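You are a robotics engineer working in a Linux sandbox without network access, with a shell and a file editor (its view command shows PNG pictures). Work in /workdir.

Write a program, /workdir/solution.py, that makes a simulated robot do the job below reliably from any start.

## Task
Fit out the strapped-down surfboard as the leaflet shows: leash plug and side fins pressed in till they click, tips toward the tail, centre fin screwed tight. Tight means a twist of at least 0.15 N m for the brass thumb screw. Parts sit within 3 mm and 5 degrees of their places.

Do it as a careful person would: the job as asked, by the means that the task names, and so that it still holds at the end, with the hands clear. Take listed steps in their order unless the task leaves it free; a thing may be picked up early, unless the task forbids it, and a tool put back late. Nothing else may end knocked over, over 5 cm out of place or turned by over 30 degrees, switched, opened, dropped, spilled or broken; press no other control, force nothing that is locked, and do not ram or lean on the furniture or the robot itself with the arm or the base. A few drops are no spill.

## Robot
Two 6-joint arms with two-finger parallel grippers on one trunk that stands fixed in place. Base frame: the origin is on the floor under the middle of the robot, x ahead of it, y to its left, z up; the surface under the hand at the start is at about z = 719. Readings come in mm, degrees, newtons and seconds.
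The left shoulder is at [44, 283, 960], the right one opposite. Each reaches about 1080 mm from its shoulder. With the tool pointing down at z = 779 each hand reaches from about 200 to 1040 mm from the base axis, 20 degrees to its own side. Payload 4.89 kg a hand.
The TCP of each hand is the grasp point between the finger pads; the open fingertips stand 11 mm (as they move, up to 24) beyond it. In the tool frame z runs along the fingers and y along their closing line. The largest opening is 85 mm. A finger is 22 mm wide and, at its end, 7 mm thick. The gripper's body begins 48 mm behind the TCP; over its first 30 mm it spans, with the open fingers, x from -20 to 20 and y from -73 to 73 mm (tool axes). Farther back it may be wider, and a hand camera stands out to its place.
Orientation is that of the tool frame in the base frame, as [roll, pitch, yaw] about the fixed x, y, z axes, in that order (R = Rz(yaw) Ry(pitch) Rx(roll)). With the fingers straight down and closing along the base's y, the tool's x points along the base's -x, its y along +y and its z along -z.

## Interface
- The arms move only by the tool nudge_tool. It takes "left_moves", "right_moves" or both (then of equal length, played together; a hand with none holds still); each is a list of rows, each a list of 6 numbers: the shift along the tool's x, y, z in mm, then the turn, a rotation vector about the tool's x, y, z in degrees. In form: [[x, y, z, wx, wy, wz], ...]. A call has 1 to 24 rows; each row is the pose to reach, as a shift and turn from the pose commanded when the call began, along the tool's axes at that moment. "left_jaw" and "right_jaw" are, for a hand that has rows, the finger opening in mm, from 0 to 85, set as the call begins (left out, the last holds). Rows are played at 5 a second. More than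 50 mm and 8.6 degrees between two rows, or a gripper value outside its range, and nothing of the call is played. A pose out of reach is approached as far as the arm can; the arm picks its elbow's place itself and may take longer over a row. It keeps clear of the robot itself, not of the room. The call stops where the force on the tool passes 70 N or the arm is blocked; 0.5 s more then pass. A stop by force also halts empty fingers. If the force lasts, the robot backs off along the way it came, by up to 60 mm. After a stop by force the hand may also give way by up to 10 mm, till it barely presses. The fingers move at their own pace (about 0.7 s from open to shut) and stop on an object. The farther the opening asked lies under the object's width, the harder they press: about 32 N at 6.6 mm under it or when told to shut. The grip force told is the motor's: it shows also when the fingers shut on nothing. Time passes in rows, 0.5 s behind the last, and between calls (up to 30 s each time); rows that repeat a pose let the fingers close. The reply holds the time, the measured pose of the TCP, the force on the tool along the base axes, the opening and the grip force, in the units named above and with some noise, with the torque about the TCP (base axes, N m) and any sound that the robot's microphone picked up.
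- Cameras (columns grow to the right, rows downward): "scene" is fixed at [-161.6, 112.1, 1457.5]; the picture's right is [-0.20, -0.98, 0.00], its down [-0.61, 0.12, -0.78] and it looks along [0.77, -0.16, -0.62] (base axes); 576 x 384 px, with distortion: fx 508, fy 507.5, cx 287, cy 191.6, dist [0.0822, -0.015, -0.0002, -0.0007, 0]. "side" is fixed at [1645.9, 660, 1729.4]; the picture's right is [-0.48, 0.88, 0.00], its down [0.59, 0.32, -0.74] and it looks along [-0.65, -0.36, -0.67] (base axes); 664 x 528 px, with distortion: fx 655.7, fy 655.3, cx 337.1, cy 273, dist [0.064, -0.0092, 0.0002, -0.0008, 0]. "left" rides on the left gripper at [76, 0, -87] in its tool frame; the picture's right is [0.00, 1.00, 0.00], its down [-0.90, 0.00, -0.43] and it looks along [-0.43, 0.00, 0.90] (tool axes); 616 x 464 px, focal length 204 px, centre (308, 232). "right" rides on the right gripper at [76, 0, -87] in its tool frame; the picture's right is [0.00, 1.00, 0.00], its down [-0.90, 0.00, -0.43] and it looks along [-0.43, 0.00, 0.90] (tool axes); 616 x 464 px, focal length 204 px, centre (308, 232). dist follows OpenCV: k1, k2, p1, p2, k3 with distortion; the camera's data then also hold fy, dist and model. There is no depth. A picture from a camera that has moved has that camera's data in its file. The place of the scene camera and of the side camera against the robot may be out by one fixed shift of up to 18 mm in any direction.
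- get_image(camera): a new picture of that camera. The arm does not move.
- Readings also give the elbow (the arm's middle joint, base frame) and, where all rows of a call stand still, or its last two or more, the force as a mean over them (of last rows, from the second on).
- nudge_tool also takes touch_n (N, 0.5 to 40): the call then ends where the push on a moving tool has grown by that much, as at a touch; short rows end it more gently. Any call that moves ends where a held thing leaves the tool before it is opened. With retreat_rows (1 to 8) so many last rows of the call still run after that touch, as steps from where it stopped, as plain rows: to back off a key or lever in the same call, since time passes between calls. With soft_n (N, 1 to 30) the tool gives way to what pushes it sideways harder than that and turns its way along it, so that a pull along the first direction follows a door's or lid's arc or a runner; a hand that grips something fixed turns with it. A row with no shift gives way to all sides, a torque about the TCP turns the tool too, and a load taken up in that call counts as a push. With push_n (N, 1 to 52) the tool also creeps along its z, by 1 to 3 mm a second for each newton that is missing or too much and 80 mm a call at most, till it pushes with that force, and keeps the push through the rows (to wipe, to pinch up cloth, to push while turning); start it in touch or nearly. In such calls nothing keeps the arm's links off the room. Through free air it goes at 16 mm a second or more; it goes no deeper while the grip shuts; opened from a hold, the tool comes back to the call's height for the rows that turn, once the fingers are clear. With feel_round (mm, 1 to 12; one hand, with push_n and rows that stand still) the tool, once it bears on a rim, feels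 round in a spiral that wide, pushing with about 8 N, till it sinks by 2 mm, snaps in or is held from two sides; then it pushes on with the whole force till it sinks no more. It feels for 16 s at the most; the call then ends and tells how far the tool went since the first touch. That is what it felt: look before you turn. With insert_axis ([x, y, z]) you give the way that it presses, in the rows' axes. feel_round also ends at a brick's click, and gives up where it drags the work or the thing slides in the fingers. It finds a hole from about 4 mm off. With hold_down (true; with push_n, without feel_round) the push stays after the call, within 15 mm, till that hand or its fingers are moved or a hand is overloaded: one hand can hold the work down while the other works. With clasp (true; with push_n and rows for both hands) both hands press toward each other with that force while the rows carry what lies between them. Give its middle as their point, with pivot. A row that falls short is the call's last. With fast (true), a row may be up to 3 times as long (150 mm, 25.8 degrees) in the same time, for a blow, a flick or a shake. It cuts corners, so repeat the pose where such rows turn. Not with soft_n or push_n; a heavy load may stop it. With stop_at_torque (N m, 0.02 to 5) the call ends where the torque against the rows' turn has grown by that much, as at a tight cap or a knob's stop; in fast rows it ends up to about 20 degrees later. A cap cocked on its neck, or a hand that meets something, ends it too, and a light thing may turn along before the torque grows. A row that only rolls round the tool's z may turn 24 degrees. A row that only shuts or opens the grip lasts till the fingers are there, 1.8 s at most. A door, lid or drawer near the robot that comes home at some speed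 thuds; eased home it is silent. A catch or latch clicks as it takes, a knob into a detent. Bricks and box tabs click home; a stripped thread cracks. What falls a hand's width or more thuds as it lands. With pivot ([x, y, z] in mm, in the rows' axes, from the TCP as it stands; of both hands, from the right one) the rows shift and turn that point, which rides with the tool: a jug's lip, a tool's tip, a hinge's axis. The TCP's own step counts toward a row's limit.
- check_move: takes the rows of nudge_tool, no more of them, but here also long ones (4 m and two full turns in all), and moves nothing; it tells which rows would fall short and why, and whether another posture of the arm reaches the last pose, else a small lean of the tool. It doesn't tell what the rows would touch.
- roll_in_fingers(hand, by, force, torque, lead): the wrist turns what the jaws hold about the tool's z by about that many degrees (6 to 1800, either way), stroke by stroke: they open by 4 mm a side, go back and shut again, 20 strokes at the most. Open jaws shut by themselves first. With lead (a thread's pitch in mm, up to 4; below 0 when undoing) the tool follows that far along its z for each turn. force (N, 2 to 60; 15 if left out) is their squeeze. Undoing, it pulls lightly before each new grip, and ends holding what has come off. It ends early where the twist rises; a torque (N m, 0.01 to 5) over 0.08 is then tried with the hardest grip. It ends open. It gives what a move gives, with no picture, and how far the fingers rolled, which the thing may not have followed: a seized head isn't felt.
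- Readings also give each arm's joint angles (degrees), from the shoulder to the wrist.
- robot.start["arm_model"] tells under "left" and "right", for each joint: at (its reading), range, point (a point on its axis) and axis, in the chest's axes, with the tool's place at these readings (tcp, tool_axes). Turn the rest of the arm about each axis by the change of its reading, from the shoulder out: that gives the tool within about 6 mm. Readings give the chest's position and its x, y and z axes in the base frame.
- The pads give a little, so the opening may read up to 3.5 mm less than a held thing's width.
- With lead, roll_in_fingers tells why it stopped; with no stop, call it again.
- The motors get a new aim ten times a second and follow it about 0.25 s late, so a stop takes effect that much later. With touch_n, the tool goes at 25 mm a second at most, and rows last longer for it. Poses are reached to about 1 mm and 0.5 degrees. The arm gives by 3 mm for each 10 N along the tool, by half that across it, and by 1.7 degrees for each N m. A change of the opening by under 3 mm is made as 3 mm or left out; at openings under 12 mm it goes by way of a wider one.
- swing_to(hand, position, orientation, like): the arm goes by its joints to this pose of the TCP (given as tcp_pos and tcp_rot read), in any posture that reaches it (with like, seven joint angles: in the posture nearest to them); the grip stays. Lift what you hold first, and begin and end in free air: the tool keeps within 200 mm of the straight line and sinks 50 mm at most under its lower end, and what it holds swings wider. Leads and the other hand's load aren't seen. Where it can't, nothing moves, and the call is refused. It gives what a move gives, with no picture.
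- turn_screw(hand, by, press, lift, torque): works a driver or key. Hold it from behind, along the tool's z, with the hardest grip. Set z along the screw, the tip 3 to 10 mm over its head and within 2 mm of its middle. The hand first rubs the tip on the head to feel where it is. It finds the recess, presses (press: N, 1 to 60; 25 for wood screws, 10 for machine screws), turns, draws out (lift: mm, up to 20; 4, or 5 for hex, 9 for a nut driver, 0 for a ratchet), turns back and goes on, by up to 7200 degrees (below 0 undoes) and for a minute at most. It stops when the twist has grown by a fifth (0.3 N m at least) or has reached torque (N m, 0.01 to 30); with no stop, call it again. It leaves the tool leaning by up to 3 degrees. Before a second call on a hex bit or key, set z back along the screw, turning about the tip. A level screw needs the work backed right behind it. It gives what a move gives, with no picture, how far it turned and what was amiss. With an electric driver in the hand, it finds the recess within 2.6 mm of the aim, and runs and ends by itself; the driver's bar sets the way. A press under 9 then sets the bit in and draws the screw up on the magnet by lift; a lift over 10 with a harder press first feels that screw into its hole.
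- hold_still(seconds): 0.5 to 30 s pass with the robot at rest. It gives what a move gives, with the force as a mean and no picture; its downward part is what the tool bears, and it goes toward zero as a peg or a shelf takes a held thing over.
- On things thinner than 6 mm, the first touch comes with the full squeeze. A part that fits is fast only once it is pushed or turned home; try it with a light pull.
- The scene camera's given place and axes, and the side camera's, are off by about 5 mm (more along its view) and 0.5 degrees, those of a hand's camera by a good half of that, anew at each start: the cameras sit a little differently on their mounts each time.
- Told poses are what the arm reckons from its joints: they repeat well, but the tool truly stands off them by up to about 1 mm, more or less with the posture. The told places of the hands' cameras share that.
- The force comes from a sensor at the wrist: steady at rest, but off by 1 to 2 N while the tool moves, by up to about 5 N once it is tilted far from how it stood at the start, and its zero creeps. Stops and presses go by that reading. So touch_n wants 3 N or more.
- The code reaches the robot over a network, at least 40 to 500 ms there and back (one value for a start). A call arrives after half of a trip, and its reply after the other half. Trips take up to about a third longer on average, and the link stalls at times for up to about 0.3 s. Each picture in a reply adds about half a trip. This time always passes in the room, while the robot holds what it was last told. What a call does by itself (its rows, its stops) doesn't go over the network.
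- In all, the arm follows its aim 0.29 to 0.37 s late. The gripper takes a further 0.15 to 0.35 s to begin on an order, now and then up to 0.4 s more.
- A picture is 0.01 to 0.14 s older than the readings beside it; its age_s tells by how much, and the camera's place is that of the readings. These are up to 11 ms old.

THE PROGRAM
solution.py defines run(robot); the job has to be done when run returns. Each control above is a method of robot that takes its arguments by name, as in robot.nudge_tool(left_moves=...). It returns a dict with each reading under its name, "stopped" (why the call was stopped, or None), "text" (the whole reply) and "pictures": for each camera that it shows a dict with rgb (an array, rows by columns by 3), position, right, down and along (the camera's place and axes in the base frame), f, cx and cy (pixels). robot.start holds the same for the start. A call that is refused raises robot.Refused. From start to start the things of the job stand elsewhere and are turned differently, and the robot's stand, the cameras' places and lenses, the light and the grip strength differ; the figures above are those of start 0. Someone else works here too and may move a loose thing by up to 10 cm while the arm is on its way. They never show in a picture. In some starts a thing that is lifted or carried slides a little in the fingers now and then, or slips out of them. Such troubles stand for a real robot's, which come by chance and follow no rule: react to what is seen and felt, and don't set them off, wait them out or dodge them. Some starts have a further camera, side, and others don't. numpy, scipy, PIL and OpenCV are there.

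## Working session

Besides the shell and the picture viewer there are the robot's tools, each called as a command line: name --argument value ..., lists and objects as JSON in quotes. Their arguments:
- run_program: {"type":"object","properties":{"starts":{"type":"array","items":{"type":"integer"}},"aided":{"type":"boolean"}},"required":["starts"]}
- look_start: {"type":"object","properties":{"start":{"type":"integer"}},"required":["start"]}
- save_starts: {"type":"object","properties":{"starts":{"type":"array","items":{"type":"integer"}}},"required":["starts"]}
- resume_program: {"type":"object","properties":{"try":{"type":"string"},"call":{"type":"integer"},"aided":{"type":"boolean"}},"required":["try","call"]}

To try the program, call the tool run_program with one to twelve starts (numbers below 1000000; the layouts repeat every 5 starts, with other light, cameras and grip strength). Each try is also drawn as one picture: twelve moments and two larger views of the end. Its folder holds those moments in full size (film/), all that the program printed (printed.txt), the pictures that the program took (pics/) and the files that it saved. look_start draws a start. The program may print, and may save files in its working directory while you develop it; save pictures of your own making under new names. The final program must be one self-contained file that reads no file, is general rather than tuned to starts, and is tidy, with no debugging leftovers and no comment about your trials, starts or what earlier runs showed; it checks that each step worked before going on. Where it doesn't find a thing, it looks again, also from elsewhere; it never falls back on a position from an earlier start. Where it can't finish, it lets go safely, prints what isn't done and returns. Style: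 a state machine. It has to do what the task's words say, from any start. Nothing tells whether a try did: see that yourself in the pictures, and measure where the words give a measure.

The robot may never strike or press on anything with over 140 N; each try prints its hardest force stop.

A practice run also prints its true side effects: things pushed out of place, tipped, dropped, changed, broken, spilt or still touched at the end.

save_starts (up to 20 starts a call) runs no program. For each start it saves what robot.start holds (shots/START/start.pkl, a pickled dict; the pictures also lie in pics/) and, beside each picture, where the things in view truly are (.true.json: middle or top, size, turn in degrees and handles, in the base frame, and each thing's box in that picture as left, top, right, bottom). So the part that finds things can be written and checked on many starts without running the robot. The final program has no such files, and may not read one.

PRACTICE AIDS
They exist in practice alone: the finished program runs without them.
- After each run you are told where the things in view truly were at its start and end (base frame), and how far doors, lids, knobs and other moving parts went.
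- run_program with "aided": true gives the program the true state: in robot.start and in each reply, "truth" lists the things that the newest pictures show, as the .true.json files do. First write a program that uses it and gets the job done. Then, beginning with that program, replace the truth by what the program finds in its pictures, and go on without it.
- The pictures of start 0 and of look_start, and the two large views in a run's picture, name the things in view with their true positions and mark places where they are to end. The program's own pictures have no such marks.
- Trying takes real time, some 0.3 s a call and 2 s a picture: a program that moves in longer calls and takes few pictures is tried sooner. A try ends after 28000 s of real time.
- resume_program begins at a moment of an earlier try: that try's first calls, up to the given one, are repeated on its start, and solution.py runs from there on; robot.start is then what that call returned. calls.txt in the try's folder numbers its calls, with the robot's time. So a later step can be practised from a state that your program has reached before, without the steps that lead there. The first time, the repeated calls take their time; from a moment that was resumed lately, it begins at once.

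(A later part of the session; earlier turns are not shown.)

```bash
cd /workdir && cp -r src /tmp/src_v023 && ls; ls runs | tail -8; wc -l src/*; cat dev/build.sh; cat dev/inject.py dev/i_fins.py
```

```text
dev
pics
runs
shots
solution.py
src
start0
019_start6
020_start5
020_start6
020_start7
021_start6
022_start6
023_start2
023_start4
  228 src/1_base.py
  220 src/2_arm.py
  423 src/3_vision.py
  351 src/4_plan.py
  557 src/5_job.py
 1779 total
#!/bin/bash
# build.sh [final | extra files]
cd /workdir
if [ "$1" = final ]; then cat src/*.py | grep -v '# DBG$' > solution.py; else cat src/*.py "$@" dev/wrap.py > solution.py; fi
python3 -c "
import ast;ast.parse(open('solution.py').read());exec(open('solution.py').read(),{})" && wc -l solution.py


# ---- development: lets parts fall on the way, to practise the recovery
_bring, _calibrate = Job.bring, Job.study_rack
def _study(self):
    r = _calibrate(self)
    self.rng = np.random.default_rng(int(abs(sum(self.link.robot.start['left_tcp_pos'])) * 10) + SALT)
    self.todo = [s for s in self.todo if s.name in KEEP]
    self.dropped = set()
    return r
def bring(self, tool):
    name = self.todo[0].name
    if name in DROP and name not in self.dropped:
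        self.dropped.add(name)
        arm = self.arm
        self.park(self.bench.other(arm))
        rows = rows_through([arm.aim] + self.way_to(arm, arm.within_reach(tool, 2), arm.opening, self.part, self.held), 30)
        length = np.cumsum([0] + [gap(a, b)[0] for a, b in zip(rows, rows[1:])])
        k = max(1, int(np.searchsorted(length, self.rng.uniform(*WHERE) * length[-1])))
        arm.glide(*rows[:k], step=31)
        print('INJECT', name, apply(inv(self.bench.board), arm.aim[:3, 3]).round())
        arm.move(*rows[k:k + 4], step=31, jaw=85)
    _bring(self, tool)
def give_up(self):
    print('SKIP', self.todo[0].name)
    if self.held is not None: self.let_go()
    self.part.fitted, self.part.suspects, self.setbacks, self.rounds, self.shunned = True, [], 0, 0, []
    self.todo.pop(0)
    return State.CHOOSE
Job.bring, Job.study_rack, Job.give_up = bring, _study, give_up
SETBACKS_PER_STEP = 4
SALT = 0
WHERE = (0.15, 0.9)
KEEP = DROP = ("centre fin", "far front fin", "near front fin", "far rear fin", "near rear fin")
```

```bash
cd /workdir && cat src/1_base.py src/2_arm.py
```

```text
"""Fits out a strapped-down surfboard in the order of its leaflet.

Leash plug, centre fin, thumb screw, the two orange fins, the two yellow fins.  A state
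machine (class Job) takes each part through fetching, carrying, entering, fastening and
inspecting.  Lengths are in mm, angles in degrees, and poses are 4 x 4 matrices.

The frames of the board, the rack and the fins have x toward the tail and z up.
"""
import itertools
from collections import namedtuple
from enum import Enum, auto

import cv2
import numpy as np
from numpy.linalg import inv, norm
from scipy import ndimage
from scipy.optimize import least_squares
from scipy.spatial import cKDTree
from scipy.spatial.transform import Rotation


class Trouble(Exception):
    """A step did not work out."""


# ------------------------------------------------------------------------------ geometry

UP = np.array([0.0, 0.0, 1.0])


def pose(x=0.0, y=0.0, z=0.0, rx=0.0, ry=0.0, rz=0.0):
    """The pose with this shift and this rotation vector."""
    matrix = np.eye(4)
    matrix[:3, :3] = Rotation.from_rotvec([rx, ry, rz], degrees=True).as_matrix()
    matrix[:3, 3] = x, y, z
    return matrix


def six(matrix):
    """The shift and the rotation vector of a pose."""
    return np.r_[matrix[:3, 3], Rotation.from_matrix(matrix[:3, :3]).as_rotvec(degrees=True)]


def apply(matrix, points):
    return np.asarray(points, float) @ matrix[:3, :3].T + matrix[:3, 3]


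def raised(matrix, height):
    return pose(z=height) @ matrix


def placed(matrix, point):
    """The same orientation at another point."""
    return pose(*(point - matrix[:3, 3])) @ matrix


def between(first, second, share):
    return first @ pose(*(six(inv(first) @ second) * share))


def gap(first, second):
    """The distance and the angle from one pose to another."""
    change = six(inv(first) @ second)
    return norm(change[:3]), norm(change[3:])


def unit(vectors):
    return vectors / (norm(vectors, axis=-1, keepdims=True) + 1e-12)


def heading(vector):
    return np.degrees(np.arctan2(vector[1], vector[0]))


def tilt(matrix):
    return np.degrees(np.arccos(np.clip(matrix[2, 2], -1, 1)))


def wrap(angle, period=360.0):
    return (angle + period / 2) % period - period / 2


DOWN = pose(ry=180)


# -------------------------------------------------------------------------------- shapes
# An outline is an array (n, 3, 3): for each sample its point, tangent and outward direction.

def line_edges(start, end, outward, spacing):
    start, end = np.array(start, float), np.array(end, float)
    count = max(1, round(norm(end - start) / spacing))
    return np.array([(start + (end - start) * (i + 0.5) / count, unit(end - start), outward)
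                     for i in range(count)])


def ring_edges(centre, radius, count):
    angles = (np.arange(count) + 0.5) * 2 * np.pi / count
    outward = np.c_[np.cos(angles), np.sin(angles), np.zeros(count)]
    return np.stack([outward * radius + centre, np.cross(UP, outward), outward], axis=1)


def box_edges(x, y, length, width, corner):
    """The straight sides of a level rectangle with rounded corners."""
    a, b = length / 2, width / 2
    sides = []
    for s in (1, -1):
        sides.append(line_edges((x - a + corner, y + s * b, 0), (x + a - corner, y + s * b, 0), (0, s, 0), 5))
        sides.append(line_edges((x + s * a, y - b + corner, 0), (x + s * a, y + b - corner, 0), (s, 0, 0), 1.5))
    return np.vstack(sides)


def profile_edges(corners, spacing):
    """A line through (x, z) corners that runs clockwise round a fin seen from -y."""
    return np.vstack([line_edges((a[0], 0, a[1]), (b[0], 0, b[1]),
                                 unit(np.array([a[1] - b[1], 0, b[0] - a[0]])), spacing)
                      for a, b in zip(corners, corners[1:])])


def silhouette(profile, thickness, eye):
    """The samples of a plate's profile that are not seen edge on, each on the face that bounds the plate."""
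    outline = profile[np.abs(unit(eye - profile[:, 0])[:, 1]) > 0.28]
    facing = np.sum((eye - outline[:, 0]) * outline[:, 2], axis=1)
    outline[:, 0, 1] = -np.sign(facing * eye[1]) * thickness / 2
    return outline


# The hue of a paint, how far it may stray, and the saturation under which a pixel is too dull for it.
Paint = namedtuple("Paint", "hue width dull")


class Fin:
    """A fin; its origin is the middle of the blade's foot, with the tab below it.

    Of all parts: the foot lies `depth` under the origin and has surely entered its mouth once it
    is `entry` deep; the origin is `standing` over the board when stood in, and `seated` when home.
    """

    depth, entry, standing, seated = 15.0, 6.0, 1.2, 0.5

    def __init__(self, name, paint, scale, half_tab, thickness, tongue=()):
        self.name, self.paint, self.half_tab, self.thickness = name, paint, half_tab, thickness
        self.chord, self.chord_width = pose(18 * scale[0], 0, 62 * scale[1], ry=20), 63 * scale[0]
        blade = BLADE * scale
        self.height = blade[:, 1].max()
        tab = [(half_tab, -3), (half_tab, -self.depth), (-half_tab, -self.depth), *(tongue or [(-half_tab, -3)])]
        self.blade_edges, self.tab_edges = profile_edges(blade, 5), profile_edges(tab, 3)
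        self.corners = np.insert(np.vstack([blade, tab]), 1, 0, axis=1)
        self.core = self.height * np.array([(x, 0, z) for x, z in (
            (-0.3, 0.12), (-0.15, 0.35), (0.0, 0.55), (0.2, 0.7), (0.4, 0.82), (0.55, 0.91), (0.22, 0.45))])
        self.middle = self.height * np.array([0.08, 0, 0.4])
        self.balance = self.height * np.array([0.06, 0, 0.23])
        self.crown = self.blade_edges[:, 0]
        rim = np.vstack([self.blade_edges, self.tab_edges[::2]])
        self.inside = np.vstack([self.core, rim[::3, 0] - 4 * rim[::3, 2]])
        self.hull = np.vstack([self.middle + (rim[::skip, 0] - self.middle) * share
                               for skip, share in ((1, 1), (2, 0.75), (3, 0.5), (6, 0.25))])

    def outline(self, eye):
        return np.vstack([silhouette(self.blade_edges, 3.0, eye), silhouette(self.tab_edges, self.thickness, eye)])


class Round:
    """The plug or the screw; its origin is the middle of its top face, which shows a sharp ring.

    drums: radius, top and bottom of the head and of what lies below it.
    rests: for each way that it can lie, its tilt and the height of the head's middle.
    """

    def __init__(self, name, paint, ring, drums, rests, entry, standing, seated):
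        self.name, self.paint, self.drums, self.rests = name, paint, drums, rests
        self.depth, self.entry, self.standing, self.seated = -drums[-1][2], entry, standing, seated
        self.radius, self.head = drums[0][0], -drums[0][2]
        self.ring = ring_edges((0, 0, 0), ring, 40)
        self.core = ring_edges((0, 0, 0), 10.3, 9)[:, 0]
        self.middle = self.balance = -UP * self.head / 2
        self.crown = np.vstack([ring_edges((0, 0, z), self.radius, 12)[:, 0] for z in drums[0][1:]])
        self.hull = np.vstack([self.crown, -UP * self.depth])

    def outline(self, eye):
        """The drums' sides and the bounding half of each rim, but for what the head hides."""
        pieces = []
        across = unit(np.cross(UP, eye))
        for radius, top, bottom in self.drums:
            for z, end in ((top, 1), (bottom, -1)):
                rim = ring_edges((0, 0, z), radius, round(2 * radius))
                facing = np.sum(unit(eye - rim[:, 0]) * rim[:, 2], axis=1)
                pieces.append(rim[facing < 0 if end * (eye[2] - z) > 0 else facing > 0.2])
            if abs(unit(eye)[2]) < 0.75:
                pieces += [line_edges(out * radius + UP * top, out * radius + UP * bottom, out, 2.5)
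                           for out in (across, -across)]
        outline = np.vstack(pieces)
        rays = outline[:, :1] + unit(eye - outline[:, :1]) * np.arange(2, 40, 2)[:, None]
        in_head = (norm(rays[..., :2], axis=2) < self.radius - 0.5) & (rays[..., 2] < -2) & (rays[..., 2] > -self.head)
        return outline[~in_head.any(axis=1)]


BLADE = np.array([(-54.3, 0), (-44.8, 18.3), (-33.7, 38.3), (-20.5, 58.3), (-8, 71.5), (10, 86), (24, 95),
                  (41, 103.3), (56.4, 108.8), (69, 112), (75, 109.5), (78, 105), (71, 97.5), (60.5, 88),
                  (52.1, 78.3), (44.5, 63.3), (41.8, 48), (41.8, 33.3), (46.3, 14), (53.5, 0)])
ORANGE = Fin("orange side fin", Paint(16, 9, 0.45), (1, 1), 44, 6.6)
YELLOW = Fin("yellow side fin", Paint(40, 9, 0.55), (0.797, 0.812), 35, 6.6)
TEAL = Fin("teal centre fin", Paint(187, 22, 0.15), (1.065, 1.205), 50, 8.8, [(-50, -8), (-100, -8), (-100, -2)])
PLUG = Round("leash plug", Paint(2, 10, 0.3), 8.9, drums=[(11.9, -1.5, -18)],
             rests=[(0, 9), (180, 9), (90, 11.9)], entry=2.8, standing=14.0, seated=2.5)
SCREW = Round("thumb screw", Paint(39, 10, 0.35), 10.8, drums=[(11.9, -1.5, -12), (5.5, -12, -19), (2, -19, -31)],
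              rests=[(0, 13), (180, 6), (90, 11.9), (62, 13.3)], entry=4.0, standing=23.0, seated=18.2)

# The centre fin's tab runs on ahead of its blade as a tongue with the screw's hole.
TONGUE_EDGES = np.vstack([line_edges((-98, s * 4.4, -2), (-60, s * 4.4, -2), (0, s, 0), 3) for s in (1, -1)]
                         + [line_edges((-100, -3, -2), (-100, 3, -2), (-1, 0, 0), 1),
                            ring_edges((-88, 0, -2), 2.3, 12) * [[1], [1], [-1]]])

# The board's origin is the middle of the plug's cup.  Flanges: x, y, length, width.
FLANGES = np.array([(0, 0, 35.8, 35.8), (-138.1, 0, 173.2, 31.5),
                    (-150, 110, 93.5, 29), (-150, -110, 93.5, 29),
                    (-300, 135, 111.4, 29), (-300, -135, 111.4, 29)])
BOARD_EDGES = np.vstack([ring_edges((0, 0, 0), FLANGES[0, 2] / 2, 32)]
                        + [box_edges(*flange, 9) for flange in FLANGES[1:]])
BOARD_PLAN = ((-1030, -800, -450, -300, -200, -120, -40, 0, 35), (60, 200, 215, 200, 183, 162, 131, 110, 80))
BOARD_OVER_TABLE = 90.7
STRAP_ANCHOR = 233.0    # the straps are bolted to the table's edge, this far beside the board's middle

# The rack's origin is the foot of the blade in its middle slot.
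RACK_SLOTS = (-106, -53, 0, 53, 106)
RACK_BOLTS = [(x, y, -1) for x in (-60.2, 60.2) for y in (-118.5, 118.5)]
RACK_SCREW = (-97, -102, 18)
RACK_PLAN = ((-110, 70), (-127, 127))
RACK_OVER_TABLE = 19.0


# ---------------------------------------------------------------------------------- arms

Posture = namedtuple("Posture", "slack roll ease balls")
CAMERA = np.array([76.0, 0.0, -87.0])


def fingertip(opening):
    """How far the fingertips stand beyond the TCP; the fingers swing on 57 mm links."""
    return np.sqrt(57.15 ** 2 - (opening / 2 - 5.5) ** 2) - 32.9


def hand_balls(opening):
    """Balls (x, y, z, radius) in the tool frame that cover the hand, but for its very tips."""
    y, z = opening / 2, fingertip(opening)
    knuckle = 54 + opening / 10
    finger = [(y + 7, z - 22, 11), (y + 14, z - 42, 15), ((y + 22 + knuckle) / 2, -46, 15), (knuckle, -68, 15)]
    balls = [(0, s * out, back, radius) for s in (1, -1) for out, back, radius in finger]
    balls += [(x, s * (y + 4), z - back, 4) for x in (-7, 7) for s in (1, -1) for back in (7, 15)]
    balls += [(0, s * 18, -68, 20) for s in (1, -1)] + [(77, s * 22, -98, 18) for s in (1, 0, -1)]
    return np.array(balls + [(0, 0, -110, 42), (-42, 0, -98, 22), (0, 0, -155, 45), (0, 0, -200, 45)])


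def hand_blocks(opening):
    """Convex blocks in the tool frame that cover what the hand hides from its own camera."""
    y, z = opening / 2, fingertip(opening)
    pad = [(11, y, z), (11, y + 8, z), (11, y + 15, z - 12), (11, y, z - 40), (11, y + 17, z - 40)]
    links = [(20, y - 1, z - 38), (20, y + 30, z - 42), (20, 5, -75), (20, 75, -75)]
    blocks = [[(sx * a, sy * b, c) for a, b, c in block for sx in (1, -1)]
              for block in (pad, links) for sy in (1, -1)]
    return blocks + [[(a, sy * 40, c) for a, c in ((-30, -45), (20, -48), (38, -82)) for sy in (1, -1)]]


def rows_through(stations, step):
    """Poses `step` mm apart on straight lines from the first station through the others."""
    rows = []
    for start, end in zip(stations, stations[1:]):
        distance, angle = gap(start, end)
        count = int(np.ceil(max(distance / step, angle / min(7.0, step), 1)))
        rows += [between(start, end, (i + 1) / count) for i in range(count)]
    return rows


class Link:
    """The line to the robot; it keeps the newest readings and all that was heard."""

    def __init__(self, robot):
        self.robot = robot
        self.readings = robot.start
        self.sounds = []

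    def call(self, control, **arguments):
        try:
            reply = getattr(self.robot, control)(**arguments)
        except self.robot.Refused as refusal:
            raise Trouble(f"{control} was refused: {refusal}") from refusal
        self.sounds += [line for line in reply["text"].splitlines() if line.startswith("heard")]
        if "left_tcp_pos" in reply:
            self.readings = reply
        return reply

    def clicks(self):
        return sum("snap" in sound or "click" in sound for sound in self.sounds)


class Arm:
    """One arm with its hand and camera.

    Rows count from the commanded pose, which is never told, and sticking joints leave the
    hand a little off it.  So `aim` follows that pose with a Kalman filter.
    """

    def __init__(self, link, name):
        self.link, self.name = link, name
        self.side = 1 if name == "left" else -1
        self.mount = np.eye(4)
        self.bias = np.zeros(3)
        self.gains = np.ones(3)
        self.calibrated = False
        self.zero = np.zeros(3)
        self.reset_aim()
        model = link.robot.start["arm_model"][name]
        joints = np.array(model["point"]) + link.readings["chest position"]
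        across = np.array(model["axis"][1])
        self.base = joints[0]
        self.upper, self.fore = (norm(np.cross(joints[i + 1] - joints[i], across)) for i in (2, 3))
        self.offset = abs((joints[5] - joints[0]) @ across)
        self.neck, self.length = np.abs(np.array(model["axis"][5:]) @ np.subtract(model["tcp"], model["point"][5]))

    def read(self, what):
        return self.link.readings[f"{self.name}_{what}"]

    @property
    def tool(self):
        turn = Rotation.from_euler("xyz", self.read("tcp_rot"), degrees=True)
        return pose(*self.read("tcp_pos") - self.bias, *turn.as_rotvec(degrees=True))

    @property
    def opening(self):
        return self.read("grip_width")

    @property
    def balls(self):
        return self.posture(self.aim, self.opening).balls

    @property
    def force(self):
        return np.array(self.link.readings.get(f"{self.name}_mean force", self.read("wrist_force"))) - self.zero

    def tare(self):
        self.zero = self.zero + self.force

    def reset_aim(self):
        self.aim = self.tool
        self.doubt = np.diag([0.5] * 3 + [0.25] * 3) ** 2

    def posture(self, tool, opening=30):
        """For a pose of the tool: the reach left over, the last joint's angle, the ease (0 where the
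        arm is cramped, at a limit or at a singularity, 1 well clear of that), and balls round the arm."""
        wrist = tool[:3, 3] - self.length * tool[:3, 2]
        out = wrist - self.base
        swing = np.arctan2(out[1], out[0]) + self.side * np.arcsin(min(1, self.offset / norm(out[:2])))
        ahead = np.array([np.cos(swing), np.sin(swing), 0])
        across = np.cross(UP, ahead)
        neck = unit(np.cross(tool[:3, 2], across))
        bend = wrist - self.neck * neck
        end = bend + self.side * self.offset * across
        span = norm(end - self.base)
        cosine = (self.upper ** 2 + span ** 2 - self.fore ** 2) / (2 * self.upper * span)
        rise = np.arcsin((end - self.base)[2] / span) + np.arccos(np.clip(cosine, -1, 1))
        elbow = self.base + self.upper * (np.cos(rise) * ahead + np.sin(rise) * UP)
        links = [wrist, wrist - 20 * tool[:3, 2], (wrist + bend) / 2, bend, bend - 20 * neck, (bend + end) / 2]
        links += [end + (elbow - end) * share for share in np.linspace(0, 1, 9)]
        hand = hand_balls(opening)
        balls = np.vstack([np.c_[apply(tool, hand[:, :3]), hand[:, 3]], np.c_[links, np.full(len(links), 52)]])
        roll = np.degrees(np.arctan2(neck @ tool[:3, 1], -neck @ tool[:3, 0]))
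        ease = min((172 - abs(roll)) / 10, (0.93 - abs(tool[:3, 2] @ across)) / 0.08,
                   ((end - self.base) @ ahead - 120) / 30, (span - 220) / 20)
        return Posture(self.upper + self.fore - span, roll, ease, balls)

    def reaches(self, tool, slack, ease=1):
        posture = self.posture(tool)
        return posture.ease >= ease and posture.slack >= slack

    def within_reach(self, tool, slack=6):
        """The pose itself, or else drawn in toward the shoulder."""
        inward = unit((self.base - tool[:3, 3]) * (1, 1, 0))
        for _ in range(4):
            tool = pose(*inward * max(0, slack - self.posture(tool).slack)) @ tool
        return tool

    def rolled(self, tool, roll):
        """The tool turned about its own axis, so that the last joint stands at this angle."""
        return tool @ pose(rz=wrap(roll - self.posture(tool).roll))

    def upright(self, point, roll=0.0):
        return self.rolled(placed(DOWN, point), roll)

    def sweep(self, start, end):
        """Stations up to the end pose that turn the wrist the way that its limits allow."""
        rolls = [self.posture(tool).roll for tool in (start, end)]
        count = int(max(gap(start, end)[1] / 40, abs(rolls[1] - rolls[0]) / 90))
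        stations = []
        for share in np.linspace(0, 1, count + 2)[1:-1]:
            mixed = start + (end - start) * share
            along = unit(mixed[:3, 2])
            lean = unit(np.cross(-UP, along)) * np.degrees(np.arccos(np.clip(-along[2], -1, 1)))
            stations.append(self.rolled(pose(*mixed[:3, 3], *lean) @ DOWN, np.interp(share, (0, 1), rolls)))
        return stations + [end]

    def move(self, *stations, step=40.0, jaw=None, touch=None, rest=2):
        """Goes straight through the stations, `step` mm a row.  False if the robot stopped short."""
        path = rows_through((self.aim,) + stations, step)
        path += [path[-1] if path else self.aim] * rest
        for first in range(0, len(path), 24):
            batch = path[first:first + 24]
            order = {f"{self.name}_moves": [six(inv(self.aim) @ row).tolist() for row in batch]}
            if jaw is not None and first == 0:
                order[f"{self.name}_jaw"] = min(jaw, 85)
            if touch:
                order["touch_n"] = touch
            stopped = self.link.call("nudge_tool", **order)["stopped"]
            if stopped:
                if "row's line" in stopped:
                    self._follow(min(rows_through([self.aim] + batch, 0.2), key=lambda row: gap(row, self.tool)[0]))
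                else:
                    self.reset_aim()
                if "left the tool" in stopped:
                    raise Trouble(f"the part slipped out of the {self.name} hand")
                return False
            self._follow(batch[-1])
        return True

    def _follow(self, aim):
        carry = np.eye(6)
        carry[:3, 3:] = np.radians(np.cross(np.eye(3), aim[:3, 3] - self.aim[:3, 3])).T
        self.doubt = carry @ self.doubt @ carry.T + np.diag([0.03] * 3 + [0.003] * 3) ** 2
        self.aim = aim

    def glide(self, *stations, **options):
        """A move that ends in free air, where the reading shows how the commanded pose stands."""
        if not self.move(*stations, **options):
            raise Trouble(f"the {self.name} arm stopped: {self.link.readings['stopped']}")
        tool = self.tool
        error = np.r_[tool[:3, 3] - self.aim[:3, 3], six(tool @ inv(self.aim))[3:]]
        if norm(error[:3]) > 8:
            self.reset_aim()
            raise Trouble(f"the {self.name} arm fell short by {norm(error[:3]):.0f} mm")
        gain = self.doubt @ inv(self.doubt + np.diag([0.4] * 3 + [0.2] * 3) ** 2)
        change = gain @ error
        self.doubt = self.doubt - gain @ self.doubt
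        self.aim = placed(pose(0, 0, 0, *change[3:]) @ self.aim, self.aim[:3, 3] + change[:3])
        self.tare()

    def set_jaw(self, opening):
        self.move(jaw=opening, rest=7)

    def look(self):
        return View(self.link.call("get_image", camera=self.name)["pictures"][self.name], self)
```

```bash
cd /workdir && cat src/3_vision.py
```

```text
# -------------------------------------------------------------------------------- vision

Fit = namedtuple("Fit", "pose share count")


class View:
    """A picture with its camera."""

    def __init__(self, picture, arm=None):
        self.rgb = cv2.GaussianBlur(np.asarray(picture["rgb"], np.float32), (0, 0), 0.7)
        turn = Rotation.from_matrix(np.c_[picture["right"], picture["down"], picture["along"]])
        self.told = pose(*picture["position"], *turn.as_rotvec(degrees=True))
        self.focal = np.array([picture["f"], picture.get("fy", picture["f"])])
        self.centre = np.array([picture["cx"], picture["cy"]]) - 0.5
        self.bulge = picture.get("dist", (0, 0))[:2]
        self.camera, self.gains = self.told, np.ones(3)
        self.hidden = np.zeros(self.rgb.shape[:2], np.uint8)
        self.arm = arm  # DBG
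        if arm:
            self.camera, self.gains = pose(*-arm.bias) @ self.told @ arm.mount, arm.gains
            self.hide_hand(arm)

    def _stretch(self, flat):
        square = np.minimum(np.sum(flat ** 2, axis=-1, keepdims=True), 2)
        return 1 + self.bulge[0] * square + self.bulge[1] * square ** 2

    def pixels(self, points):
        """Where points given in the camera's frame show."""
        flat = points[..., :2] / np.maximum(points[..., 2:], 1)
        return flat * self._stretch(flat) * self.focal + self.centre

    def project(self, points):
        return self.pixels(apply(inv(self.camera), points))

    def on_level(self, pixels, height):
        """Where the rays of these pixels meet a level plane."""
        flat = (pixels - self.centre) / self.focal
        flat = flat / self._stretch(flat / self._stretch(flat))
        rays = np.c_[flat, np.ones(len(flat))] @ self.camera[:3, :3].T
        eye = self.camera[:3, 3]
        return eye + rays * (height - eye[2]) / np.minimum(rays[:, 2:], -1e-3)

    def hide(self, points, margin):
        """Leaves what lies behind these points out of all searches."""
        hull = cv2.convexHull(np.clip(self.project(points), -5000, 5000).round().astype(np.int32))
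        cv2.fillConvexPoly(self.hidden, hull, 1)
        cv2.polylines(self.hidden, [hull], True, 1, 2 * margin)

    def hide_hand(self, arm):
        for block in hand_blocks(arm.opening):
            self.hide(apply(arm.tool, block), 3 if arm.calibrated else 10)

    def sample(self, pixels, image=None):
        """The values at a grid of pixels, and whether each is in plain sight."""
        grid = np.clip(pixels, -9, 9999).astype(np.float32)
        values = cv2.remap(self.rgb if image is None else image, grid, None, cv2.INTER_LINEAR,
                           borderMode=cv2.BORDER_REPLICATE)
        return values, cv2.remap(self.hidden, grid, None, cv2.INTER_NEAREST, borderValue=1) == 0

    def balance(self, board):
        """Finds the gains that make the board's paint white in this camera."""
        spots = [(x, y, 0) for x in range(-330, 0, 30) for y in (-65, -40, 40, 65)]
        values, in_sight = self.sample(self.project(apply(board, spots))[None])
        values = values[in_sight]
        values = values[(values.min(axis=1) > 0.6 * values.max(axis=1)) & (values.min(axis=1) > 70)]
        if len(values) >= 8:
            self.gains = np.median(values.mean(axis=1, keepdims=True) / values, axis=0)
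        return self.gains

    def likeness(self, shape):
        """From 0 to 1: how much each pixel looks like the paint of this part."""
        hsv = cv2.cvtColor(np.float32(self.rgb * self.gains), cv2.COLOR_RGB2HSV)
        hue, width, dull = shape.paint
        return np.exp(-0.5 * (wrap(hsv[..., 0] - hue) / width) ** 2) * np.clip((hsv[..., 1] - dull) / 0.25, 0, 1)


def dark_to_light(inner, outer):
    """Judges the edge of a dark flange on the white board."""
    return (outer.min(axis=-1) > 1.25 * inner.min(axis=-1) + 10) & (inner.min(axis=-1) > 0.5 * inner.max(axis=-1))


def hollow(inner, outer):
    """Judges the edge of the dark well in the plug."""
    return inner[..., 0] < 0.8 * outer[..., 0]


def any_edge(inner, outer):
    return np.ones(inner.shape[:2])


def paint_ends(colour):
    """Judges edges that have this colour inside and another one outside."""
    def tint(rgb):
        return (rgb + 4) / np.sum(rgb + 4, axis=-1, keepdims=True)

    def judge(inner, outer):
        near, far = (norm(tint(side) - tint(colour), axis=-1) for side in (inner, outer))
        return np.exp(-(near / 0.16) ** 2) * np.clip(0.25 + (far - near) / 0.06, 0.02, 1)
    return judge


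def find_edges(view, to_camera, outline, judge, reach):
    """Seeks each sample of an outline within `reach` pixels.

    Returns the points found, their pixels and normals, and how many samples were in sight.
    """
    points = outline[:, 0]
    at, ahead, outside = (view.pixels(apply(to_camera, points + 0.2 * shift))
                          for shift in (0, outline[:, 1], outline[:, 2]))
    along = unit(ahead - at)
    normal = along[:, ::-1] * (1, -1)
    normal *= np.sign(np.sum(normal * (outside - at), axis=1, keepdims=True))
    steps = np.arange(-reach - 2.5, reach + 2.51, 0.5)
    grid = at[:, None] + steps[:, None] * normal[:, None]
    profile = np.mean([view.sample(grid + shift * along[:, None])[0] for shift in (-1, 0, 1)], axis=0)
    in_sight = view.sample(grid)[1]
    slope = profile[:, 6:-2] - profile[:, 2:-6]
    grey = slope.mean(axis=-1, keepdims=True)
    strength = norm(grey + 2 * (slope - grey), axis=-1)
    score = strength * judge(profile[:, :-8], profile[:, 8:]) * in_sight[:, :-8] * in_sight[:, 8:]
    score *= np.exp(-0.5 * (steps[4:-4] / reach) ** 2)
    peaks = (strength[:, 1:-1] >= strength[:, :-2]) & (strength[:, 1:-1] > strength[:, 2:])
    score = score[:, 1:-1] * peaks
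    rows, best = np.arange(len(points)), score.argmax(axis=1)
    before, top, after = (strength[rows, best + i] for i in range(3))
    shift = steps[5:-5][best] + 0.25 * (before - after) / np.minimum(before - 2 * top + after, -1e-6)
    found = score[rows, best] > 7
    pixels = at + shift[:, None] * normal
    return points[found], pixels[found], normal[found], int(in_sight[:, len(steps) // 2].sum())


def adjust(sightings, to_camera, spread, reaches):
    """Finds the numbers that lay outlines on the edges in the pictures.

    sightings: (view, outline, judge); to_camera(numbers, view) poses the outline; spread is how
    far from zero each number is expected.  Returns the numbers, and the share and the count of
    samples that then lie on an edge.
    """
    spread = np.r_[spread, 0.4]
    free = spread > 0
    scaled = np.zeros(free.sum())

    def numbers(values):
        full = np.zeros(len(spread))
        full[free] = values * spread[free]
        return full[:-1], full[-1]

    def misses(values):
        guess, bloom = numbers(values)
        poses = {view: to_camera(guess, view) for view in views}
        return np.concatenate([np.sum((view.pixels(apply(poses[view], points)) - pixels) * normal, axis=1) + bloom
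                               for view, points, pixels, normal, _ in edges])

    def costs(values):
        miss = misses(values) / softness
        return np.r_[np.sign(miss) * np.sqrt(np.log1p(miss ** 2)), values]

    views = {view for view, _, _ in sightings}
    for reach in reaches:
        softness = max(0.6, reach / 4)
        edges = [(view, *find_edges(view, to_camera(numbers(scaled)[0], view), outline, judge, reach))
                 for view, outline, judge in sightings]
        scaled = least_squares(costs, scaled, max_nfev=25).x
    count = int(np.sum(np.abs(misses(scaled)) < 1.2))
    return numbers(scaled)[0], count / max(1, sum(edge[-1] for edge in edges)), count


def fit_pose(sightings, guess, spread, reaches, axes=None):
    """Refines the pose of a thing; spread is given along and about these axes, or else its own."""
    sightings = [sighting for sighting in sightings if len(sighting[1])]
    if not sightings:
        return Fit(guess, 0.0, 0)
    axes = guess if axes is None else axes
    within = inv(axes) @ guess
    change, share, count = adjust(
        sightings, lambda x, view: inv(view.camera) @ axes @ pose(*x) @ within, spread, reaches)
    return Fit(axes @ pose(*change) @ within, share, count)


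def best_of(fits):
    """The fit with the most samples on an edge, less those that found none."""
    return max(fits, key=lambda fit: fit.count * (2 - 1 / max(fit.share, 0.01)) - 1000 * (fit.share < 0.3))


def board_sightings(views):
    return [(view, BOARD_EDGES, dark_to_light) for view in views]


def fit_mount(views, guess):
    """How a hand's camera truly sits on its mount, and the level pose of the board that the views show."""
    found, share, count = adjust(
        board_sightings(views), lambda x, view: inv(view.told @ pose(*x[:6])) @ guess @ pose(*x[6:]),
        (3, 3, 4, 0.5, 0.5, 0.5, 8, 8, 8, 0.1, 0.1, 2), (14, 8, 4, 2, 2))
    return pose(*found[:6]), Fit(guess @ pose(*found[6:9], rz=found[11]), share, count)


def colour_of(view, shape, where):
    values, in_sight = view.sample(view.project(apply(where, shape.core))[None])
    return np.median(values[in_sight] if in_sight.any() else values[0], axis=0)


def fit_part(views, shape, guess, spread, reaches, axes=None, floor=0.0):
    """Refines the pose of a part by what shows of it above the floor's height."""
    sightings = []
    for view in views:
        eye = apply(inv(guess), view.camera[:3, 3])
        outline = shape.outline(eye)
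        outline = outline[apply(guess, outline[:, 0])[:, 2] > floor]
        if isinstance(shape, Fin):
            sightings.append((view, outline, paint_ends(colour_of(view, shape, guess))))
        else:
            sightings.append((view, outline, any_edge))
            if unit(eye)[2] > 0.3:
                sightings.append((view, shape.ring, hollow if shape is PLUG else any_edge))
    return fit_pose(sightings, guess, spread, reaches, axes)


def fit_resting(views, shape, guess, floor):
    """Refines the pose of a loose part on a floor of this height; an upright plug gets the turn of its bar."""
    axes = pose(*apply(guess, shape.middle))
    if isinstance(shape, Fin):
        fit = fit_part(views, shape, guess, (4, 4, 4, 4, 4, 4), (6, 3, 2), axes, (floor + 4) * (tilt(guess) < 60))
        slope = np.degrees(np.cross(fit.pose[:3, 1] * np.sign(fit.pose[2, 1]), UP))
        if norm(slope) < 6 and abs(apply(fit.pose, shape.middle)[2] - floor) < 8:
            level = pose(0, 0, 0, *slope) @ fit.pose
            return fit._replace(pose=placed(level, (*fit.pose[:2, 3], floor + shape.thickness / 2)))
        return fit
    lying = abs(guess[2, 2]) < 0.9
    fit = fit_part(views, shape, guess, (3, 3, 0.6 * len(views), 0, 0, 15 * lying), (6, 3, 2), axes, floor - 1)
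    if shape is PLUG and tilt(guess) < 10:
        return fit._replace(pose=fit.pose @ pose(rz=bar_turn(views, fit.pose)))
    return fit


def paint_share(views, shape, where):
    """How much a part at this pose would have its own colour in the pictures."""
    points = apply(where, shape.middle + 0.8 * (shape.crown - shape.middle))
    samples = [view.sample(view.project(points)[None], view.likeness(shape)) for view in views]
    return sum(values[in_sight].sum() for values, in_sight in samples) / sum(1 + seen.sum() for _, seen in samples)


def board_near(view, board, place):
    """The board's pose as this picture shows it round a place on it, if enough flanges are in sight."""
    point = place[:3, 3] * (1, 1, 0)
    outline = BOARD_EDGES - [point, (0, 0, 0), (0, 0, 0)]
    outline = outline[norm(outline[:, 0], axis=1) < 130]
    fit = fit_pose([(view, outline, dark_to_light)], board @ pose(*point), (1.5, 1.5, 0.7, 0, 0, 0.3), (4, 2, 2))
    print('  board near', six(inv(board @ pose(*point)) @ fit.pose), round(fit.share, 2), fit.count)  # DBG
    return fit.pose @ pose(*-point) if fit.share > 0.6 and fit.count > 25 else board


def find_board(view, height):
    """Matches dark patches on white with the pattern of the flanges; its scale gives the height."""
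    white = cv2.morphologyEx(view.rgb.min(axis=2), cv2.MORPH_CLOSE, np.ones((41, 41), np.uint8))
    dark = (view.rgb.max(axis=2) < 0.65 * white) & (white > 60) & (view.hidden == 0)
    count, labels, stats, _ = cv2.connectedComponentsWithStats(dark.astype(np.uint8))
    patches = []
    for label in range(1, count):
        if 12 < stats[label, cv2.CC_STAT_AREA] < 8000:
            flat = view.on_level(np.argwhere(labels == label)[:, ::-1], height)[:, :2]
            middle, size, _ = cv2.minAreaRect(flat.astype(np.float32))
            if 18 < max(size) < 260 and 12 < min(size) < 60:
                patches.append((complex(*middle), max(size)))
    if len(patches) < 3:
        return None
    middles, lengths = (np.array(column) for column in zip(*patches))
    pattern = FLANGES[:, 0] + 1j * FLANGES[:, 1]
    best, match = 2.3, None
    for i, j in itertools.permutations(range(len(patches)), 2):
        for a, b in itertools.combinations(range(len(pattern)), 2):
            turn = (middles[i] - middles[j]) / (pattern[a] - pattern[b])
            if 0.65 < abs(turn) < 1.5:
                expected = (pattern - pattern[a]) * turn + middles[i]
                miss = np.abs(expected[:, None] - middles) + 0.5 * np.abs(FLANGES[:, 2:3] * abs(turn) - lengths)
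                score = np.maximum(0, 1 - miss.min(axis=1) / 20).sum()
                if score > best:
                    best, match = score, (expected[0], turn)
    if match is None:
        return None
    cup, turn = match
    eye = view.camera[:3, 3]
    guess = pose(*(eye + ((cup.real, cup.imag, height) - eye) / abs(turn)), rz=np.angle(turn, deg=True))
    fit = fit_pose(board_sightings([view]), guess, (10, 10, 10, 0, 0, 3), (5, 3, 2))
    return fit if fit.share > 0.5 and fit.count > 120 else None


def level_grid(frame, half, pitch):
    ticks = np.arange(-half, half + 0.01, pitch)
    x, y = np.meshgrid(ticks, ticks)
    return apply(frame, np.dstack([x, y, np.zeros_like(x)]))


def find_rack(views, around, half, pitch, turns):
    """Seeks a teal fin between side fins of either colour, on a level grid round a pose.

    Returns the rack's pose, the fin in each slot and a score from 0 to 1.
    """
    grid = level_grid(around, half + 150, pitch)
    evidence = {}
    for fin in (TEAL, ORANGE, YELLOW):
        paint = [view.likeness(fin) for view in views]
        evidence[fin] = []
        for spot in fin.core:
            values, in_sight = np.swapaxes([view.sample(view.project(grid + UP * spot[2]), image)
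                                            for view, image in zip(views, paint)], 0, 1)
            doubt = 0.3
            mean = (np.sum(np.sqrt(values) * in_sight, axis=0) / (in_sight.sum(axis=0) + doubt)) ** 2
            evidence[fin].append(mean.astype(np.float32))

    def blade(fin, y, turn):
        shifts = apply(pose(rz=turn), fin.core + (0, y, 0))[:, :2] / pitch
        return np.mean([cv2.warpAffine(layer, np.c_[np.eye(2), -shift], layer.shape)
                        for layer, shift in zip(evidence[fin], shifts)], axis=0)

    orders = [order[:2] + (TEAL,) + order[2:] for order in set(itertools.permutations((ORANGE, YELLOW) * 2))]
    best = (None, None, 0.0)
    for turn in turns:
        scores = {(fin, y): np.log(blade(fin, y, turn) + 0.02)
                  for y in RACK_SLOTS for fin in ((ORANGE, YELLOW) if y else (TEAL,))}
        for order in orders:
            total = np.exp((sum(scores[key] for key in zip(order, RACK_SLOTS)) + scores[TEAL, 0]) / 6)
            cell = np.unravel_index(total.argmax(), total.shape)
            if total[cell] > best[2]:
                best = placed(around @ pose(rz=turn), grid[cell]), order, total[cell]
    return best


def fit_rack(views, guess, stock, spread, reaches):
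    """Refines the rack's pose by its bolts and by the fins in it; stock maps a slot's y to its fin."""
    bolts = np.vstack([ring_edges(bolt, 4, 12) for bolt in RACK_BOLTS])
    sightings = [(view, bolts, any_edge) for view in views]
    for view, (y, fin) in itertools.product(views, stock.items()):
        outline = fin.outline(apply(inv(guess @ pose(y=y)), view.camera[:3, 3]))
        outline = outline[outline[:, 0, 2] > 0]
        if fin is TEAL:
            outline = np.vstack([outline, TONGUE_EDGES])
        sightings.append((view, outline + [(0, y, 0), (0, 0, 0), (0, 0, 0)],
                          paint_ends(colour_of(view, fin, guess @ pose(y=y)))))
    return fit_pose(sightings, guess, spread, reaches)


def round_spots(views, shape, ground):
    """The points of a grid over which two views see a patch like this round part, the likeliest first."""
    middles = ground + 12 * UP
    scores = []
    for view in views:
        ray = unit(middles - view.camera[:3, 3])
        across = unit(np.cross(ray, view.camera[:3, 1]))
        paint, bounded, painted = view.likeness(shape), 0, 0
        for x, y, _ in ring_edges((0, 0, 0), 1, 12)[:, 0]:
            inner, outer = (view.project(middles + radius * (x * across + y * np.cross(ray, across))) for radius in (8.5, 17))
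            (within, in_sight), (around, _) = view.sample(inner), view.sample(outer)
            bounded += np.minimum(5 * norm(within - around, axis=-1) / (norm(around, axis=-1) + 20), 1) * in_sight / 12
            painted += view.sample(inner, paint)[0] * (1 - 0.5 * view.sample(outer, paint)[0]) / 12
        scores.append(cv2.blur(bounded ** 3 * (0.1 + np.minimum(painted, 0.4)), (2, 2)))
    total = np.sort(scores, axis=0)[-2:].prod(axis=0)
    peaks = (total == ndimage.maximum_filter(total, 7)) & (total > 0.002)
    print('  spots', -np.sort(-total[peaks])[:6] * 100)  # DBG
    return ground[peaks][np.argsort(-total[peaks])]


def bar_turn(views, plug):
    """The turn of the plug's bright bar against the pose given."""
    turns, across = np.arange(-110, 110, 1.0), np.arange(-4, 4.1, 0.25)
    spots = np.array([[(x, y, -3.0) for x in (-7, -6, -5, -4, 4, 5, 6, 7)] for y in across])
    points = np.array([apply(plug @ pose(rz=turn), spots) for turn in turns])
    values = sum(view.sample(view.project(points).reshape(len(turns), -1, 2))[0] for view in views)
    light = values[..., 1:].reshape(len(turns), len(across), -1).mean(axis=2)
    return wrap(turns[ndimage.gaussian_filter(light, (5, 3), mode="constant").max(axis=1).argmax()], 180)


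def resting_poses(shape, point):
    """The ways in which a round part may lie on this point of the ground."""
    return [pose(*point + UP * height, rz=turn) @ pose(ry=-lean) @ pose(*-shape.middle)
            for lean, height in shape.rests for turn in range(0, 360, 30 if lean % 180 else 360)]


def fin_poses(views, fin, ground, upright):
    """The likeliest poses of a fin that lies, leans or stands over a grid of points on the ground.

    Many poses climb at random toward having the fin's colour inside their outline and not round it.
    """
    chance = np.random.default_rng(0)
    paints = [np.float32(np.where(view.hidden, 0.3, view.likeness(fin))) for view in views]
    spots = np.vstack([fin.corners, fin.inside]) - fin.middle

    def contrast(middles, turns):
        points = middles[:, None] + spots @ turns.inv().as_matrix()
        total = 0
        for view, paint in zip(views, paints):
            outline, inside = np.split(view.project(points), [len(fin.corners)], axis=1)
            outward = (np.roll(outline, -1, axis=1) - np.roll(outline, 1, axis=1))[..., ::-1] * (1, -1)
            outward *= np.sign(np.sum(outward * outline, axis=(1, 2), keepdims=True))
            for sign, pixels in ((1, inside), (-1, outline + 3 * unit(outward))):
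                total += sign * cv2.remap(paint, np.float32(pixels), None, cv2.INTER_LINEAR).mean(axis=1)
        return total / len(views)

    points = np.vstack([ground[::2, ::2] + UP * height for height in (4, 35, 55)])
    votes = sum(np.prod(view.sample(view.project(points), paint), axis=0) for view, paint in zip(views, paints))
    weights = np.float64(votes).ravel() ** 6 + 1e-9
    count = 8000
    middles = chance.choice(points.reshape(-1, 3), 3 * count, p=weights / weights.sum())
    turns = Rotation.concatenate([
        Rotation.from_rotvec(chance.normal(0, 0.1, (count, 3))) * Rotation.from_matrix(upright[:3, :3]),
        Rotation.from_euler("xz", np.c_[chance.choice((-90, 90), count), chance.uniform(0, 360, count)], degrees=True),
        Rotation.from_quat(chance.normal(size=(count, 4)))])
    kept = (np.argsort(-contrast(middles, turns).reshape(3, count))[:, :60] + count * np.c_[0:3]).ravel()
    for stride in np.geomspace(12, 0.8, 40):
        brood = np.repeat(kept, 10)
        steps = chance.normal(size=(len(brood), 6)) * stride * (np.arange(len(brood)) % 10 > 0)[:, None]
        middles = middles[brood] + 0.6 * steps[:, :3]
        turns = Rotation.from_rotvec(steps[:, 3:], degrees=True) * turns[brood]
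        scores = contrast(middles, turns)
        kept = scores.reshape(-1, 10).argmax(axis=1) + np.arange(0, len(brood), 10)
    poses = []
    for i in kept[np.argsort(-scores[kept])]:
        found = pose(*middles[i], *turns[i].as_rotvec(degrees=True)) @ pose(*-fin.middle)
        if scores[i] > 0.2 and all(sum(gap(found, other)) > 30 for other in poses):
            poses.append(found)
            if len(poses) < 4: print('  fin pose', round(scores[i], 2), six(found))  # DBG
    return poses[:6]
```

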